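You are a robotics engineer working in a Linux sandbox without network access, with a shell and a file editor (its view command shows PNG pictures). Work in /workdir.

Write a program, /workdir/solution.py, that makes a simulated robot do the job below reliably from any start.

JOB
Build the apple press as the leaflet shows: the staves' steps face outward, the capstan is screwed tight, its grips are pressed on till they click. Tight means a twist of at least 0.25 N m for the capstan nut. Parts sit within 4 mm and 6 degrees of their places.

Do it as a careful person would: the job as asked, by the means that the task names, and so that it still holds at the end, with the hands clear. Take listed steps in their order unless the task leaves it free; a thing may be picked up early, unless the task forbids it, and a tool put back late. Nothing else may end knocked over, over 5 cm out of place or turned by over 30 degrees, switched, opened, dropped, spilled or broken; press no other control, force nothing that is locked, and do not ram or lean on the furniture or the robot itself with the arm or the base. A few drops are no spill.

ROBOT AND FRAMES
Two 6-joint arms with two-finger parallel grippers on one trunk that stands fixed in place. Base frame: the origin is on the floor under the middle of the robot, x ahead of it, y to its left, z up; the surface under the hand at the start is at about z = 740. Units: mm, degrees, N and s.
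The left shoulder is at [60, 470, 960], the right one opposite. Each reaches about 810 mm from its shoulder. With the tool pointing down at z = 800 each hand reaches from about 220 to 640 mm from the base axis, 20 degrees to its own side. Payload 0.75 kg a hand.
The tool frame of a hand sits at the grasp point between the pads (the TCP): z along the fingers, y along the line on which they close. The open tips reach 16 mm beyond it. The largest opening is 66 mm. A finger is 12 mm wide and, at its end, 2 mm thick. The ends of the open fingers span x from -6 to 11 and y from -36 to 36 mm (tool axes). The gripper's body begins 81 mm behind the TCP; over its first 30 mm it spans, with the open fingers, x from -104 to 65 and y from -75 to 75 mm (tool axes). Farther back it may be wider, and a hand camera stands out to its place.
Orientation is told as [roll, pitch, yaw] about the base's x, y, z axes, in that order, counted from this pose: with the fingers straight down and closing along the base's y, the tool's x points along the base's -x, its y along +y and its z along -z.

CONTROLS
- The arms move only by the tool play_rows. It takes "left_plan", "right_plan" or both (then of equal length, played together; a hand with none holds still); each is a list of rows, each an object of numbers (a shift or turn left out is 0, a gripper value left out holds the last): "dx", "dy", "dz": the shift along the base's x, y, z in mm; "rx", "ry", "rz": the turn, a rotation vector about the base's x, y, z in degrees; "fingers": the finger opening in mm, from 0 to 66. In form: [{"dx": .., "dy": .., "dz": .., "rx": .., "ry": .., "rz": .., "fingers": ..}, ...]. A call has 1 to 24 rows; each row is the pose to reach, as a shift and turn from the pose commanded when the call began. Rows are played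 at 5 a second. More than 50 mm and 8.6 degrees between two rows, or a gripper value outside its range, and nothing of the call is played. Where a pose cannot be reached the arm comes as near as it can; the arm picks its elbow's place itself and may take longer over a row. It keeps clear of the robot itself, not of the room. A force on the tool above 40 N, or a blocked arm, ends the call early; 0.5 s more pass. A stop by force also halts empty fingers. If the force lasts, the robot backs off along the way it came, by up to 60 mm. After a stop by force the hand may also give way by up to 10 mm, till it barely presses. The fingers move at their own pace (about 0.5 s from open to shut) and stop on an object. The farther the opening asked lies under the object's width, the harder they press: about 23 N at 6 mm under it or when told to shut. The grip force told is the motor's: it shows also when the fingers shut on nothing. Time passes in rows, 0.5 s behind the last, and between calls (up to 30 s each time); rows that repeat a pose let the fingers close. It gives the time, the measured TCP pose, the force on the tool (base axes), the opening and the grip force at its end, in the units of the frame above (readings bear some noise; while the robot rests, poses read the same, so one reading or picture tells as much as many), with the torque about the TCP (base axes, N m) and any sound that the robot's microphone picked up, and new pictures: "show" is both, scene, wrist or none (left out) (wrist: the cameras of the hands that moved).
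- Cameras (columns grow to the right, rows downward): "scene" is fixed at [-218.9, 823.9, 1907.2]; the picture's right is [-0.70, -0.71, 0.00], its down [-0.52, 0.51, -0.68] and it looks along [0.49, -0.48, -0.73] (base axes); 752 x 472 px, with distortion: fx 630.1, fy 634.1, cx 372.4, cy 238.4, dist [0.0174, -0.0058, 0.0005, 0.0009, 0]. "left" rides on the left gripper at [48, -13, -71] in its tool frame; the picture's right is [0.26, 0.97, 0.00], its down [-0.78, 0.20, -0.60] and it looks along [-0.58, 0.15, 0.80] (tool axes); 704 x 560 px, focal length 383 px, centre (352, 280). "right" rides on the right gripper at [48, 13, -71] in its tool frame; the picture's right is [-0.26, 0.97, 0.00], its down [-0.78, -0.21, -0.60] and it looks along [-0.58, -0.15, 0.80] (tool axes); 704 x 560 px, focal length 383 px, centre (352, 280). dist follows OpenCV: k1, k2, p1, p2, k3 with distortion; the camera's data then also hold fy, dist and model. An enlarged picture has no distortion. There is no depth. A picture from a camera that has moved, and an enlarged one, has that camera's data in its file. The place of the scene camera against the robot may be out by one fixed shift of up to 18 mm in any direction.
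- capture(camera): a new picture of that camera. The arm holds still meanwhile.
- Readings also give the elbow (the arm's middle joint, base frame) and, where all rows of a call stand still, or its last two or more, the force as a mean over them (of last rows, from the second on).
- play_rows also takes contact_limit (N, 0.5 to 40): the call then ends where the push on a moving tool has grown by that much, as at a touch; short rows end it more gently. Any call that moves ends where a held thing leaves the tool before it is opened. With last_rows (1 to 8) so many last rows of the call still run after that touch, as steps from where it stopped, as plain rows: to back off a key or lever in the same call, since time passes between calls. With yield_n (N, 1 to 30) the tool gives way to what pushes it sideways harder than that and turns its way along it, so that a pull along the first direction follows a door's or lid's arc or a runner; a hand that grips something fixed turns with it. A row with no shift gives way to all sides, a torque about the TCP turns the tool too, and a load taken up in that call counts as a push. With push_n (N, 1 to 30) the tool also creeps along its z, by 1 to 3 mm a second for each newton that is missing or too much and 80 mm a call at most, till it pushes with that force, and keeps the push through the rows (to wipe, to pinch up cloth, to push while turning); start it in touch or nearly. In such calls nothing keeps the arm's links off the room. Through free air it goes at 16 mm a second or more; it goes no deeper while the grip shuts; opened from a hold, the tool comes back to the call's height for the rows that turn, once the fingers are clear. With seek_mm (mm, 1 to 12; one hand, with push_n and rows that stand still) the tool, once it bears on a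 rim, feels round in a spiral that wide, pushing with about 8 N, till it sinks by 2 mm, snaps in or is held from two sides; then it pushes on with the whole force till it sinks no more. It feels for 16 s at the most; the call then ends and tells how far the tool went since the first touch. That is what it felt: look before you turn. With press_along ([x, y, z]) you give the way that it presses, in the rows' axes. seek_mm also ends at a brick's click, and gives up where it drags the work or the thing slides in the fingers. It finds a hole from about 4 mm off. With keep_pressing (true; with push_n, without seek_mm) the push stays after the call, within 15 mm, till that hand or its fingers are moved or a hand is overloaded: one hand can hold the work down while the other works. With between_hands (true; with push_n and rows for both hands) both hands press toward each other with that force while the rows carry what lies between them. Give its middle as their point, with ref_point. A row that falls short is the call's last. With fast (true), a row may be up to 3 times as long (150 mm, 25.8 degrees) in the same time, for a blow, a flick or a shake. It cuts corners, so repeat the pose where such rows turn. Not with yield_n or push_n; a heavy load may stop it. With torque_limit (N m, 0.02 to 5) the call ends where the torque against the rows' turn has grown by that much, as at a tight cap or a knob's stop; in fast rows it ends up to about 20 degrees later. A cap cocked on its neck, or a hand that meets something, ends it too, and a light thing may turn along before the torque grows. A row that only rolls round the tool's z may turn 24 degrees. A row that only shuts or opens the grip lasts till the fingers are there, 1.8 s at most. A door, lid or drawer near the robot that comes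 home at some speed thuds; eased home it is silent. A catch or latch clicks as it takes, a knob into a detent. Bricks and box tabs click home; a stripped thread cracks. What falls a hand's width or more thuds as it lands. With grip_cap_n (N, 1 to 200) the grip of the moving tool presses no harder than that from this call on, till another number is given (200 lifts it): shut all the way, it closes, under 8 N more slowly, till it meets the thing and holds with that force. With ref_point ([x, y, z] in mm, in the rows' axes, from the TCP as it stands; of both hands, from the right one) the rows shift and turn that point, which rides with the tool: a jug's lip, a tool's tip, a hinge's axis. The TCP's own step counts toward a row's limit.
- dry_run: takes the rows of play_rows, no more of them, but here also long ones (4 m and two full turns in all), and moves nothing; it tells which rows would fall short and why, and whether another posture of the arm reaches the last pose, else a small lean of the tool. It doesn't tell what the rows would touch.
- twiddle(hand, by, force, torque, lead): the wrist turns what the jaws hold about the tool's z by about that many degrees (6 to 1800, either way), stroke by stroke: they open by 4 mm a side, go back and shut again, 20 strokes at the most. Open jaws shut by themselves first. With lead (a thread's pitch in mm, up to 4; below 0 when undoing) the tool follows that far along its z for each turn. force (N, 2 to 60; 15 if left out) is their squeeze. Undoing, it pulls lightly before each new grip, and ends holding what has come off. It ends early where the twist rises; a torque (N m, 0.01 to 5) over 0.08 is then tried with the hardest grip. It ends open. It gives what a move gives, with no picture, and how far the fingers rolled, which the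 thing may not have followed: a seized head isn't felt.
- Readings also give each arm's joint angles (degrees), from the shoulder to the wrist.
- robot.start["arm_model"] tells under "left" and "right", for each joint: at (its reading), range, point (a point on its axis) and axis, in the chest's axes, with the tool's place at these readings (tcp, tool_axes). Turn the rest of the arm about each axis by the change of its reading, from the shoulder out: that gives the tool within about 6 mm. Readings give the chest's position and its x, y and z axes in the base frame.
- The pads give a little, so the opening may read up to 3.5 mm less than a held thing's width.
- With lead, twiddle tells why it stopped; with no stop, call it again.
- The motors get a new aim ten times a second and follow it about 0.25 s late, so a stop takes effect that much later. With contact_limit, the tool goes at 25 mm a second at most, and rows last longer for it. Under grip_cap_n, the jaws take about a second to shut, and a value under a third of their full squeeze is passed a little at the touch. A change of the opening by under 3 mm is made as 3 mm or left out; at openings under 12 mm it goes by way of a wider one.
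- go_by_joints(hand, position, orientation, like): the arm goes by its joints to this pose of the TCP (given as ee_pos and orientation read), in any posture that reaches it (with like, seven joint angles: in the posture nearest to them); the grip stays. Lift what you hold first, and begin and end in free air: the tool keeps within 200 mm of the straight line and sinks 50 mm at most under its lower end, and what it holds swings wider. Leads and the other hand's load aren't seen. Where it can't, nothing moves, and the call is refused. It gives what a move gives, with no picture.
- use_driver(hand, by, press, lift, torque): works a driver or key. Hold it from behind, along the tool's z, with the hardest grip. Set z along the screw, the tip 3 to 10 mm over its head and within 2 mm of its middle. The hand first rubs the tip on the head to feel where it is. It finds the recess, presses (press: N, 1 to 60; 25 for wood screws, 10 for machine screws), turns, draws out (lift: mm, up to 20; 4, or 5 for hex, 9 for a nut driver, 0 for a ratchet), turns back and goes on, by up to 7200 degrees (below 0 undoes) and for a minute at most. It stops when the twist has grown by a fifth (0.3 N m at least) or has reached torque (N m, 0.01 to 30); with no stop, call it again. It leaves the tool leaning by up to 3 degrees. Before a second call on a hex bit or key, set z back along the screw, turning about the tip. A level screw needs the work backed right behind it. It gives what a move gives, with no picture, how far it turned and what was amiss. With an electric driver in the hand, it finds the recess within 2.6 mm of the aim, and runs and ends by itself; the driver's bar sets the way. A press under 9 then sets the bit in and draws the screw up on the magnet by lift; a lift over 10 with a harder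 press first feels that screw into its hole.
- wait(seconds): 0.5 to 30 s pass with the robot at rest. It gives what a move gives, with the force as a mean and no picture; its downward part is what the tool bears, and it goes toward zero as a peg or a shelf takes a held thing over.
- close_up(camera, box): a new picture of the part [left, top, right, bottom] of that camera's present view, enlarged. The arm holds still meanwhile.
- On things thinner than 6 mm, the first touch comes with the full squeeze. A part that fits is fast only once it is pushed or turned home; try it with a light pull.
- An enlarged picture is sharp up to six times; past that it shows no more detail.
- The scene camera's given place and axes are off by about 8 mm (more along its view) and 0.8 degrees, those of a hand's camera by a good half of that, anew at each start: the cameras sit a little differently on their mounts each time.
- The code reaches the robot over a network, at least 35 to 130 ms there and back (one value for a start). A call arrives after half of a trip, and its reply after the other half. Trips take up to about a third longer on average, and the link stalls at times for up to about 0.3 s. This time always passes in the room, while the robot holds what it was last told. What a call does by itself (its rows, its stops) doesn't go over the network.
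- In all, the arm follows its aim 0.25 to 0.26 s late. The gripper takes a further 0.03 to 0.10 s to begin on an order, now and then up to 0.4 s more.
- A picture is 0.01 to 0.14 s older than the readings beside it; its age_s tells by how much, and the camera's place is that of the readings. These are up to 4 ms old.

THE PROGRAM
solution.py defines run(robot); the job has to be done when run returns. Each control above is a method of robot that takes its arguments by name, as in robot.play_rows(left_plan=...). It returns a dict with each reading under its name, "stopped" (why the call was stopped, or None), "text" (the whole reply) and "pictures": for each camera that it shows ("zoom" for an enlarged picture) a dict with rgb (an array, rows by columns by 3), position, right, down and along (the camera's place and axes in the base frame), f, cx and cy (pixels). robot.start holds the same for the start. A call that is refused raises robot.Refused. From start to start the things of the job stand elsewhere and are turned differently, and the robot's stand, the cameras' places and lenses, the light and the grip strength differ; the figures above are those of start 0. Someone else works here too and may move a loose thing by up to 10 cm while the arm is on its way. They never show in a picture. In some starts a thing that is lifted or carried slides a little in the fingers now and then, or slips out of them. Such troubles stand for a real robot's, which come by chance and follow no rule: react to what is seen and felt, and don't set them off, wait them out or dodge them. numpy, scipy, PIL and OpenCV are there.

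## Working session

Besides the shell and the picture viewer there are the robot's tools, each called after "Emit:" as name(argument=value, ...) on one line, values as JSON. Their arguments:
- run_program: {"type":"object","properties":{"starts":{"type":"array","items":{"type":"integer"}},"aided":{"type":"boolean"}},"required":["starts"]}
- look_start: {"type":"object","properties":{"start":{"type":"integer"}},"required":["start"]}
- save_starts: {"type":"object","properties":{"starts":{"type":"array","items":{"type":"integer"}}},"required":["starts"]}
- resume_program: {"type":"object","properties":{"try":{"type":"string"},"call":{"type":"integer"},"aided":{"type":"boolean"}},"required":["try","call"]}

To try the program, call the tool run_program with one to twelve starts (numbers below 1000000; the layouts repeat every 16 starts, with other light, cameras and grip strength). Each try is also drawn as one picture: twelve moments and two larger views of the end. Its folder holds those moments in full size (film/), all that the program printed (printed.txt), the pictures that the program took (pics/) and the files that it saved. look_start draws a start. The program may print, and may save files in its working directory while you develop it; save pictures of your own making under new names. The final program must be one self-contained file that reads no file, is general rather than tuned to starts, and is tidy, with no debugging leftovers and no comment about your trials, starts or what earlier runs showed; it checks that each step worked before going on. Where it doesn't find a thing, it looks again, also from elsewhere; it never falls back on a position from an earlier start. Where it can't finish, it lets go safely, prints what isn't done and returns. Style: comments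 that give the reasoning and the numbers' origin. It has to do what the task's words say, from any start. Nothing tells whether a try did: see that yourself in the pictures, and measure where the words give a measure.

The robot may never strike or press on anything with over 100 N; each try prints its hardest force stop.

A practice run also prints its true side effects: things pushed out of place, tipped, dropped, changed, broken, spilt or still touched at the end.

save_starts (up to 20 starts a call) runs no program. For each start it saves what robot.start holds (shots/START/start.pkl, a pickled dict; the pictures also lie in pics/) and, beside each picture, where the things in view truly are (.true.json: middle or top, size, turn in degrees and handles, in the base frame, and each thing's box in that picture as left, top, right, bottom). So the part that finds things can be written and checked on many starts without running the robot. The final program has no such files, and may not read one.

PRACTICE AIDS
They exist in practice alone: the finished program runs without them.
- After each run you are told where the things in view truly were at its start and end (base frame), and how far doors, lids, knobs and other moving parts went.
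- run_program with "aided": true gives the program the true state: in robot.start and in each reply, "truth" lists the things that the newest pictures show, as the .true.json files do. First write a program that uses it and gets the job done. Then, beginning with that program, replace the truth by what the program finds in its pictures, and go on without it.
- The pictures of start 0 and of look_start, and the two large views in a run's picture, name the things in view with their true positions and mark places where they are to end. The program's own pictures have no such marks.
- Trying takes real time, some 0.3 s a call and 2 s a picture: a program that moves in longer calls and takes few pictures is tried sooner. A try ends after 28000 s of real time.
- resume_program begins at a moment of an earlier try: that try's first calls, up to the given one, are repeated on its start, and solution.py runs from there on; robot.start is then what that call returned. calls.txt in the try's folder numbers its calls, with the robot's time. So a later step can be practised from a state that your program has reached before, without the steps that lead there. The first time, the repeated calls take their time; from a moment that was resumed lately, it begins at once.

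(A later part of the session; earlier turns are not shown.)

```bash
cd /workdir; cat src/90_* src/55_*
```

```text
# ---------------------------------------------------------------- the job

SLOTS = turn(2, np.arange(8) * 45 * DEG) @ shift(SLOT_RADIUS)
NUT_START, NUT_SEAT, PITCH = 114.0, 102.7, 1.8  # on the spindle's cone, on the collar, and per turn
CRANK_RADIUS = 47.0  # between the nut's hub and the staves
TWIST = 600.0  # N mm: over twice what is asked, since it is known only to about a quarter
PATIENCE = 14  # troubles in one step, before the job is given up


class Job(Handling):
    def __init__(self, robot):
        super().__init__(robot)
        self.within_reach = self.tight = self.tried = False
        self.clicked = 0

    def todo(self):
        """The steps that remain, in the leaflet's order, each with its name."""
        lacking = Counter(PARTS) - Counter(part.kind for part in self.built)
        steps = [(self.rack is None, "look over the table", self.prepare),
                 (not self.within_reach, "bring the parts within reach", self.bring_within_reach),
                 *[(lacking[kind], f"put the {kind.name} on the spindle", partial(self.stack, kind))
                   for kind in (STRAINER, BOARD, SPACER, COLLAR)],
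                 (lacking[STAVE], "stand a stave in a slot", self.stand_stave),
                 (lacking[HOOP], "put the hoop on the staves", self.put_hoop),
                 (lacking[NUT], "put the capstan nut on the spindle", self.put_nut),
                 (not self.tight, "screw the capstan nut tight", self.screw_down),
                 (len(self.placed(GRIP)) - self.clicked, "press the grip on till it clicks", self.press_grip),
                 (lacking[GRIP], "put a grip on the capstan", self.put_grip),
                 (not self.tried, "try the nut with the grips on", self.try_nut)]
        return [(name, step) for count, name, step in steps for _ in range(count)]

    def work(self):
        """Always take the first step that isn't done, so that what has come undone is made good."""
        troubles, upset = Counter(), False
        while (todo := self.todo()) and troubles[len(todo)] < PATIENCE:
            (name, step), self.setbacks = todo[0], troubles[len(todo)]
            try:
                if upset:
                    self.recover()
                upset = False
                step()
            except (Trouble, self.robot.Refused) as trouble:
                print(f"Trying to {name}: {trouble}.")
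                troubles[len(todo)] += 1
                upset = True
        self.stand_clear()
        print("Not done: " + "; ".join(name for name, _ in todo) + "." if todo else "The press is built.")

    def stand_clear(self):
        """Set down what is held and take the hands away. A part that can't be set down stays held, since it would fall."""
        for _ in range(4):
            try:
                self.recover()
                for arm in self.arms.values():
                    self.withdraw(arm)
                return
            except (Trouble, self.robot.Refused) as trouble:
                print(f"Trying to take the hands away: {trouble}.")

    @property
    def nearer_arm(self):
        return min(self.arms.values(), key=lambda arm: norm(arm.geometry.shoulder - self.base[:3, 3]))

    def prepare(self):
        self.find_base()
        for arm in sorted(self.arms.values(), key=lambda arm: norm(arm.geometry.shoulder - self.base[:3, 3])):
            self.calibrate(arm)
        self.survey()

    def bring_within_reach(self):
        """Parts behind the press can be got at only while it is low."""
        stack = [(BOARD.shape, self.base @ shift(z=14)), (SPACER.shape, self.base @ shift(z=68))]
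        basket = stack + [(STAVE.shape, self.base @ slot) for slot in SLOTS]
        for kind in (STRAINER, BOARD, SPACER, COLLAR, HOOP, NUT, GRIP):
            if self.setbacks < PATIENCE / 2:  # else each part gets another chance when its turn comes
                self.bring_forward(kind, basket if kind in (HOOP, NUT, GRIP) else stack)
        self.within_reach = True

    def leave(self, arm, seat, rise):
        """Let go of a part over its seat and see that it has got there, the right way round."""
        tool, kind = arm.tool, arm.held.kind
        try:
            self.release(arm, self.built, seat, rise)
            part, pictures = self.built[-1], [self.shoot(arm)]
            doubt = spread(1.5, 1.5, 3, 1.5, 1.5, 0.1 if kind.sides == ROUND else 5 if kind is NUT else 1.5)
            while not self.refit(part, pictures[-1], doubt) or self.flipped(part, pictures):
                if len(pictures) == 3:
                    raise Trouble(f"the {kind.name} isn't seen in its place")
                pictures.append(self.look_at(arm, kind, self.base @ seat, tool))
            if kind is NUT:  # it may sit at any turn
                seat = seat @ turn(2, yaw_of(inverse(seat) @ part.frame))
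            # A grip rests a little higher till it is pressed on.
            if kind.astray(part.frame, seat) > (7 if kind is GRIP else 4):
                raise Trouble(f"the {kind.name} doesn't sit in its place")
            part.frame = seat
            self.remap()
        except Trouble:
            if not arm.held:
                self.lose(self.built[-1])
            raise

    def flipped(self, part, pictures):
        frame = self.base @ part.frame
        pictures = [picture.covered(self.things([part])) for picture in pictures]
        return len(part.kind.flips) > 1 and part.kind.astray(fit_any_way(part.kind, pictures, frame).frame, frame) > 8

    def stack(self, kind):
        level = max((place(part.frame, part.kind.points)[:, 2].max() for part in self.built), default=0.0)
        entry = SPINDLE_TOP - level
        self.bring(kind, shift(z=level) @ kind.likes, entry, 2, partial(self.leave, rise=entry + 18))

    def stand_stave(self):
        """Fill the slot that would be hardest to get at with all the others filled."""
        empty = [slot for slot in SLOTS if all(apart(STAVE, slot, part.frame) > 20 for part in self.placed(STAVE))]

        def hardship(slot):
            relief = self.relief_of(self.things() + [(STAVE.shape, self.base @ other) for other in empty if other is not slot])
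            return sum(min(self.leave_costs(arm, STAVE, self.base @ slot[None], 36, relief).min(), 6) for arm in self.arms.values())

        self.bring(STAVE, max(empty, key=hardship)[None], SLOT_TOP, 1, partial(self.leave, rise=36))

    def put_hoop(self):
        """The inner finger has no room beside a stave, so the hoop is let go half way down their tops."""
        self.bring(HOOP, shift(z=STAVE_STEP) @ HOOP.likes, STAVE_TOP - STAVE_STEP, 10, partial(self.leave, rise=34))

    def put_nut(self):
        seats = shift(z=NUT_START) @ turn(2, np.arange(ROUND) * 2 * np.pi / ROUND)
        self.bring(NUT, seats, SPINDLE_TOP - NUT_START, -4, partial(self.leave, rise=35))

    # ---- the capstan nut

    def screw_down(self):
        """Push the bar round with a shut hand, half a turn a stroke, along the side on which the hand moves away from its shoulder.

        The hand leans back, so on the other side the finger's shank would meet the bar first.
        """
        nut, centre, arm = self.placed(NUT)[0], self.base[:3, 3], self.nearer_arm
        outward = shift(*centre) @ turn(2, np.arctan2(*(centre - arm.geometry.shoulder)[1::-1]))

        def tools(angles, level, lean):
            spots = shift(CRANK_RADIUS * np.cos(angles), CRANK_RADIUS * np.sin(angles), level)
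            return outward @ spots @ TOOL_DOWN @ turn(1, -lean) @ shift(*-TIP)

        lean = next((lean for lean in np.arange(20, 50, 5) * DEG
                     if arm.strain(arm.geometry.joints(tools(0.0, NUT_START + 48, lean))) < 1.0), 50 * DEG)
        if self.setbacks:
            self.sight_nut(arm)
        for _ in range(30):
            level = nut.frame[2, 3]
            # The finger comes down 28 degrees behind the bar and leaves it some 30 degrees past straight ahead.
            first = (yaw_of(inverse(outward) @ self.base @ nut.frame) + 10 * DEG) % np.pi + 18 * DEG
            self.go(arm, arm.geometry.joints(tools(first, level + 45, lean)), 0)
            arm.slide(tools(first, level + 8, lean), 6)
            arm.settle(tools(first, level + 8, lean), TIP, 2.0, 2)
            if level > NUT_SEAT + 2.2:
                arc = np.linspace(first, -5 * DEG, int(first / (6 * DEG)) + 2)[1:]
                arm.follow(arm.geometry.joints(tools(arc, level + 8, lean)), free=False)
                tight = False
            else:
                tight = self.wind(arm, TIP, first + 5 * DEG, 14 * DEG)
            last = np.arctan2(*place(inverse(outward) @ arm.tool, TIP[None])[0, 1::-1]) % (2 * np.pi)
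            arm.slide(tools(last + 12 * DEG, level + 8, lean), 4, free=False)
            arm.rise(40)
            turned = wrap(last - first + np.pi / 2) - np.pi / 2
            nut.frame = (shift(z=level + PITCH * turned / (2 * np.pi))
                         @ turn(2, yaw_of(inverse(self.base) @ outward) + last - (15 if tight else 27) * DEG))
            self.remap()
            self.sight_nut(arm, self.shoot(arm))
            if tight:
                self.tight = True
                return
        raise Trouble("the capstan nut doesn't get tight")

    def sight_nut(self, arm, picture=None):
        """Measure how far the nut has been turned; if it isn't where it was thought to be, from elsewhere and at any turn."""
        nut = self.placed(NUT)[0]
        if picture and self.refit(nut, picture, spread(0.5, 0.5, 2, 1, 1, 10)):
            return
        for _ in range(3):
            self.go(arm, self.nearest(arm, vantage_points(arm, place(self.base, nut.middle[None]), (200, 300), (45, 80))), OPEN)
            if self.refit(nut, self.shoot(arm), spread(0.7, 0.7, 3, 1.5, 1.5, 45)):
                return
        if nut.frame[2, 3] > NUT_START - 2 * PITCH:  # any lower, the thread holds it
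            self.lose(nut)
        raise Trouble("the capstan nut isn't seen on the spindle")

    def wind(self, arm, point, sweep, ahead):
        """Carry a point of the tool clockwise round the spindle by steps, feeling the twist; says whether the nut got tight.

        The bar lies ahead of the point by an angle. Each step is sized to add what force is still wanted.
        """
        start, force = arm.tool, 0.0
        spoke = (place(start, point[None])[0] - self.base[:3, 3]) * [1, 1, 0]
        lever, angle = norm(spoke) * np.cos(ahead), 0.0
        try:
            for _ in range(60):
                now = place(arm.tool, point[None])[0] - self.base[:3, 3]
                angle += wrap(np.arctan2(spoke[1], spoke[0]) - np.arctan2(now[1], now[0]) - angle)
                if angle > sweep or force * lever > TWIST:
                    break
                normal = np.cross(turn(2, -angle - ahead)[:3, :3] @ unit(spoke), UP)
                levers = normal @ arm.levers(point)
                lag = levers / arm.STIFFNESS
                step = min(0.6 * (TWIST / lever - force) * 1000 * (lag @ levers) / lever + 2 * DEG, 10 * DEG)
                aim = arm.geometry.joints(shift(*(turn(2, -angle - step)[:3, :3] @ spoke - spoke)) @ start) + force * lag
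                arm.follow(aim[None], free=False)
                force = max(normal @ arm.felt(point, aim), 0)
        except Stopped:
            return force * lever > TWIST / 2
        arm.push(point, np.zeros(3))
        return force * lever > TWIST

    def put_grip(self):
        """The fingers slip at about 18 N, less than a grip may need, so it is set on its pin and pressed from above."""
        nut = self.placed(NUT)[0]
        pins = [pin for pin in shift(np.array([PIN_RADIUS, -PIN_RADIUS]), 0, BAR_TOP)
                if all(norm((nut.frame @ pin - grip.frame)[:3, 3]) > 20 for grip in self.placed(GRIP))]
        self.heard.clear()
        self.bring(GRIP, np.concatenate([pin @ GRIP.likes for pin in pins]), PIN_TOP - BAR_TOP, 0, partial(self.leave, rise=35), nut)

    def press_grip(self):
        """Press straight down on the grip with the lower corner of a shut hand, harder and harder till it snaps."""
        grip = self.placed(GRIP)[-1]
        if "snap" not in self.heard:
            spot = place(self.base @ grip.frame, np.array([[0, 0, GRIP_TOP + 8]]))
            arm, corner = self.poise(spot, lambda leans: TIP - np.outer(np.sign(leans), [6, 0, 0]), lambda arm: np.zeros(1))
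            with suppress(Stopped):
                arm.slide(shift(z=-9) @ arm.tool, 2, free=False)
                for force in range(8, 45, 6):
                    if "snap" not in self.heard:
                        arm.push(corner, -force * UP)
            arm.rise(30)
            if "snap" not in self.heard:
                self.sight_nut(arm)
                if not self.refit(grip, self.look_at(arm, GRIP, self.base @ grip.frame, arm.tool), spread(2.5, 2.5, 2, 2, 2, 0.1)):
                    self.lose(grip)
                raise Trouble("the grip doesn't click")
        self.clicked += 1

    def poise(self, spots, points, cost):
        """Bring a point of a shut hand to one of these spots, from above, in the least awkward way; gives the arm and the point.

        The point may depend on the hand's lean; the cost is a further one, per arm and spot.
        """
        leans = np.tile(LEANS, ROUND)
        points = points(leans)
        tools = shift(*spots.T)[:, None] @ shut_hands() @ shift(*(TIP - points).T)
        costs = {arm: self.pose_costs(arm, tools, [0], 30, self.relief) + abs(leans) + cost(arm)[:, None] for arm in self.arms.values()}
        arm = min(costs, key=lambda arm: costs[arm].min())
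        if costs[arm].min() == np.inf:
            raise Trouble("no hand can get there")
        spot, way = np.unravel_index(costs[arm].argmin(), tools.shape[:2])
        self.go(arm, arm.geometry.joints(shift(z=30) @ tools[spot, way]), 0)
        arm.slide(tools[spot, way], 5)
        arm.settle(tools[spot, way], points[way], 1.0)
        return arm, points[way]

    def try_nut(self):
        """Pressing the grips on can ease the nut, so push one of them round till it is tight again."""
        if self.setbacks:
            self.sight_nut(self.nearer_arm)
        frame = self.base @ self.placed(NUT)[0].frame
        spots = place(frame @ NUT.likes @ turn(2, 24 * DEG), np.array([[PIN_RADIUS, 0, BAR_TOP + 14]]))[:, 0]
        spokes = unit(spots - frame[:3, 3])
        # A push across the arm's reach is the one that is felt best.
        arm, _ = self.poise(spots, lambda leans: np.tile(TIP, (len(leans), 1)),
                            lambda arm: 1 - abs(spokes @ unit(frame[:3, 3] - arm.geometry.shoulder)))
        start = arm.tool
        tight = self.wind(arm, TIP, 35 * DEG, 8 * DEG)
        arm.slide(start, 4, free=False)
        arm.rise(40)
        if not tight:
            raise Trouble("the capstan nut doesn't get tight")
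        self.tried = True


def run(robot):
    Job(robot).work()


# ---------------------------------------------------------------- moving a soft arm

OPEN = 66.0


class Stopped(Trouble):
    """The robot ended a move by itself."""


class Friction:
    """How far a joint's aim must lie beyond the place where it is to stop.

    A joint sags with its load, and sticks within a band that widens with the load. The
    figures come from slow moves up and down; each settled move refines them.
    """

    def __init__(self):
        # Per joint, in degrees: sag per N m, band, band per N m, and a rest that follows what is carried.
        self.values = np.array([[0, 0.12, 0, 0], [-0.185, 0.73, 0.062, 0], [-0.14, 0.25, 0.08, 0],
                                [0, 0.12, 0, 0], [-0.5, 0.2, 0, 0], [0, 0.15, 0, 0]]) * DEG
        doubt = np.array([[0, 0.04, 0, 0.02], [0.02, 0.15, 0.015, 0.08], [0.04, 0.1, 0.02, 0.08],
                          [0, 0.05, 0, 0.05], [0.3, 0.06, 0, 0.05], [0, 0.05, 0, 0.05]]) * DEG
        self.covariance = doubt[:, :, None] ** 2 * np.eye(4)

    @staticmethod
    def terms(load, way):
        return np.stack([load, way, way * abs(load), np.ones_like(load)], -1)

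    def lead(self, load, way):
        return dot(self.terms(load, way), self.values)

    def learn(self, load, way, lead, noise):
        for joint in np.nonzero(way)[0]:
            terms, covariance = self.terms(load, way)[joint], self.covariance[joint]
            covariance[3, 3] += (0.015 * DEG) ** 2
            variance = terms @ covariance @ terms + noise[joint] ** 2
            surprise = lead[joint] - terms @ self.values[joint]
            if surprise ** 2 < 12 * variance:
                gain = covariance @ terms / variance
                self.values[joint] += gain * surprise
                covariance -= np.outer(gain, gain) * variance


class Arm:
    """One arm, commanded in true joint angles."""

    # Readings kept well inside the joints' ranges, away from a straight elbow or wrist,
    # and from postures in which the hand comes near its own arm.
    LOWEST = np.array([-110, -40, 33, -165, 14, -168]) * DEG
    HIGHEST = np.array([110, 69, 145, 165, 114, 168]) * DEG
    # N m per radian that a joint trails its aim, and how many N m friction leaves unsure. The
    # lag tells a push far better than the force reading does, which is 20 N out along a stretched arm.
    STIFFNESS = np.array([110, 310, 410, 50, 115, 18.0])
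    UNSURE = np.array([0.4, 2.0, 1.5, 3.0, 0.4, 1.0])

    def __init__(self, robot, hand, calibration, heard):
        self.robot, self.hand, self.calibration, self.heard = robot, hand, calibration, heard
        self.geometry, self.friction = calibration.geometry[hand], Friction()
        self.reply = {key: value for key, value in robot.start.items() if key.startswith(hand)}
        self.aim = read_tool(self.reply, hand)  # the pose last commanded, from which rows count
        self.anchored = False  # whether that pose is truly known
        self.held = None  # a part, with its pose in the tool's frame

    @property
    def offsets(self):
        return self.calibration.offsets(self.hand)

    @property
    def readings(self):
        return self.geometry.joints(read_tool(self.reply, self.hand))

    @property
    def joints(self):
        return self.readings + self.offsets

    @property
    def tool(self):
        return self.geometry.tool(self.joints)

    @property
    def gap(self):
        return self.reply[self.hand + "_finger_gap"]

    def allows(self, joints, slack=0.0):
        return ((joints - self.offsets > self.LOWEST - slack) & (joints - self.offsets < self.HIGHEST + slack)).all(-1)

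    def strain(self, joints):
        """A cost that grows toward the limits; a nearly straight elbow is the least exact."""
        room = np.minimum(joints - self.offsets - self.LOWEST, self.HIGHEST - joints + self.offsets)
        return dot(np.exp(-np.maximum(room, 0) / (np.array([6, 4, 12, 10, 8, 8]) * DEG)), [1, 1, 2, 1, 1.5, 1])

    def load(self, joints):
        """Gravity's torque on each joint in N m, from rough masses in kg."""
        shoulder, elbow, wrist, palm, tool = self.geometry.links(joints)
        at = [link[..., :3, 3] for link in (shoulder, elbow, wrist, tool)]
        masses = [(1, 0.8, 0.3 * at[0] + 0.7 * at[1]), (2, 0.75, 0.38 * at[1] + 0.62 * at[2]),
                  (4, 0.75, 0.57 * at[2] + 0.43 * at[3]), (4, self.held.kind.mass if self.held else 0, at[3])]
        result = np.zeros(np.shape(joints))
        for joint, link in ((1, shoulder), (2, elbow), (4, palm)):
            for last, mass, centre in masses:
                if last >= joint:
                    result[..., joint] += 9.81e-3 * mass * dot(np.cross(UP, centre - link[..., :3, 3]), link[..., :3, 1])
        return result

    def note(self, reply):
        self.reply.update({key: value for key, value in reply.items() if key.startswith(self.hand)})
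        self.heard.update(re.findall("[a-z]+", str(reply.get("heard") or "")))

    def anchor(self):
        """Command the present pose outright, since rows count from a pose that no reading tells."""
        aim = self.geometry.tool(self.readings + self.friction.lead(self.load(self.joints), np.zeros(6)))
        angles = Rotation.from_matrix((aim @ TOOL_DOWN)[:3, :3]).as_euler("xyz", degrees=True)
        with suppress(self.robot.Refused):  # then it is tried again before the next move
            self.note(self.robot.go_by_joints(hand=self.hand, position=aim[:3, 3].tolist(), orientation=angles.tolist(),
                                              like=list(self.reply[self.hand + "_joint angles"])))
            self.aim, self.anchored = aim, True

    def play(self, path, ways, fingers=None):
        """Play true joint angles as rows, each led by what friction asks for the way that its joints go."""
        if not self.anchored:
            self.anchor()
        aims = []
        for aim in self.geometry.tool(path - self.offsets + self.friction.lead(self.load(path), ways)):
            last = aims[-1] if aims else self.aim
            step = step_of(inverse(last) @ aim)
            pieces = int(max(norm(step[:3]) / 48, norm(step[3:]) / (8.3 * DEG))) + 1
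            aims += [last @ nudge(step * k / pieces) for k in range(1, pieces + 1)]
        for first in range(0, len(aims), 24):
            rows = []
            for aim in aims[first:first + 24]:
                change = np.r_[aim[:3, 3] - self.aim[:3, 3], step_of(aim @ inverse(self.aim))[3:] / DEG]
                rows.append(dict(zip(("dx", "dy", "dz", "rx", "ry", "rz"), change.tolist())))
                if fingers is not None:
                    rows[-1]["fingers"] = float(fingers)
            reply = self.robot.play_rows(**{self.hand + "_plan": rows})
            self.note(reply)
            self.aim = aim
            if reply["stopped"] or "out of reach" in reply["text"]:
                self.aim, self.anchored = read_tool(reply, self.hand), False
                raise Stopped(f"the {self.hand} arm was stopped: {reply['stopped'] or 'out of reach'}")

    def follow(self, path, fingers=None, free=True, hold=2):
        """Go along joint angles, one row each, and rest with the aim in the middle of the sticking band.

        An aim left at the band's edge would let the arm creep on. Only a free move teaches
        the friction model.
        """
        start = self.joints
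        steps = np.diff(np.r_[[start], path], axis=0)
        ways = np.clip(steps / (0.02 * DEG), -1, 1)
        path = np.r_[[start], path, np.repeat(path[-1:], hold + 1, 0)]
        ways = np.r_[0.8 * ways[:1], ways, np.repeat(ways[-1:], hold, 0), np.zeros((1, 6))]
        lead = self.friction.lead(self.load(path[-1]), ways[-2])
        self.play(path, ways, fingers)
        if free:
            went = (self.joints - path[max(len(path) - hold - 6, 0)]) * ways[-2]
            # Each call's aim comes out some 0.35 mm and 0.15 degrees off.
            noise = np.sqrt(np.linalg.inv(self.geometry.jacobian(path[-1])) ** 2 @ np.repeat([0.35, 0.15 * DEG], 3) ** 2)
            way = np.where((went > 0.03 * DEG) & (abs(ways[-2]) == 1), ways[-2], 0)
            self.friction.learn(self.load(path[-1]), way, lead + path[-1] - self.joints, noise + 0.03 * DEG)

    def travel(self, corners, fingers=None, speed=30.0):
        """Go through joint-space corners, easing in and out of each leg; speed is in mm a row."""
        last = self.joints
        path = [] if fingers is None or abs(fingers - self.gap) < 2 else [last] * 2
        for corner in corners:
            rows = int(1.5 * self.distance(last, corner) / speed) + 2
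            path += [last + (corner - last) * (1 - np.cos(np.pi * k / rows)) / 2 for k in range(1, rows + 1)]
            last = corner
        self.follow(np.array(path), fingers)

    @staticmethod
    def distance(first, second):
        """About how far the hand's parts travel between two postures."""
        return norm((second - first) * [600, 600, 400, 260, 260, 200])

    def line(self, tool, speed):
        """Joint angles along a straight line to a tool pose, and which of them the arm can get to."""
        step = step_of(inverse(self.tool) @ tool)
        rows = int((norm(step[:3]) + 100 * norm(step[3:])) / speed) + 1
        path = self.geometry.joints(self.tool @ nudge(step * np.arange(1, rows + 1)[:, None] / rows))
        return path, np.minimum.accumulate(self.allows(path, np.array([5, 1, 5, 6, 6, 4]) * DEG))

    def slide(self, tool, speed=8.0, free=True):
        path, possible = self.line(tool, speed)
        if not possible.all():
            raise Trouble(f"the {self.hand} arm can't reach that far")
        self.follow(path, free=free)

    def rise(self, height, speed=8.0):
        """Go straight up, as far as the arm can."""
        path, possible = self.line(shift(z=height) @ self.tool, speed)
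        if possible.any():
            self.follow(path[possible], free=False)

    def settle(self, tool, point=np.zeros(3), within=0.6, tries=4):
        """Correct till a point that rides with the tool is over its place; height may be off by more."""
        def error():
            return norm((place(self.tool, point[None]) - place(tool, point[None]))[0] * [1, 1, 0.4])

        for _ in range(tries):
            if error() < within and norm(step_of(inverse(tool) @ self.tool)[3:]) < 0.6 * DEG:
                break
            self.follow(self.geometry.joints(tool)[None])
        if error() > within + 4:
            self.anchored = False
            raise Trouble(f"the {self.hand} hand stays {error():.0f} mm off its aim")

    def set_fingers(self, opening, rows=3):
        self.play(np.repeat(self.joints[None], rows, 0), np.zeros((rows, 6)), opening)

    def levers(self, point):
        """N m on each joint for a newton along x, y and z at a point that rides with the tool."""
        jacobian = self.geometry.jacobian(self.joints)
        return (jacobian[:3] + np.cross(jacobian[3:].T, self.tool[:3, :3] @ point).T) / 1000

    def push(self, point, force):
        """Aim so far past the present posture that a point which can't move pushes with this force, and no other way."""
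        aim = self.joints + force @ self.levers(point) / self.STIFFNESS
        self.play(np.repeat(aim[None], 6, 0), np.zeros((6, 6)))

    def felt(self, point, aim):
        """The force with which a point pushes, from how far the joints trail an aim."""
        levers = self.levers(point) / self.UNSURE
        return np.linalg.solve(levers @ levers.T + np.eye(3) / 30 ** 2, levers @ ((aim - self.joints) * self.STIFFNESS / self.UNSURE))
```

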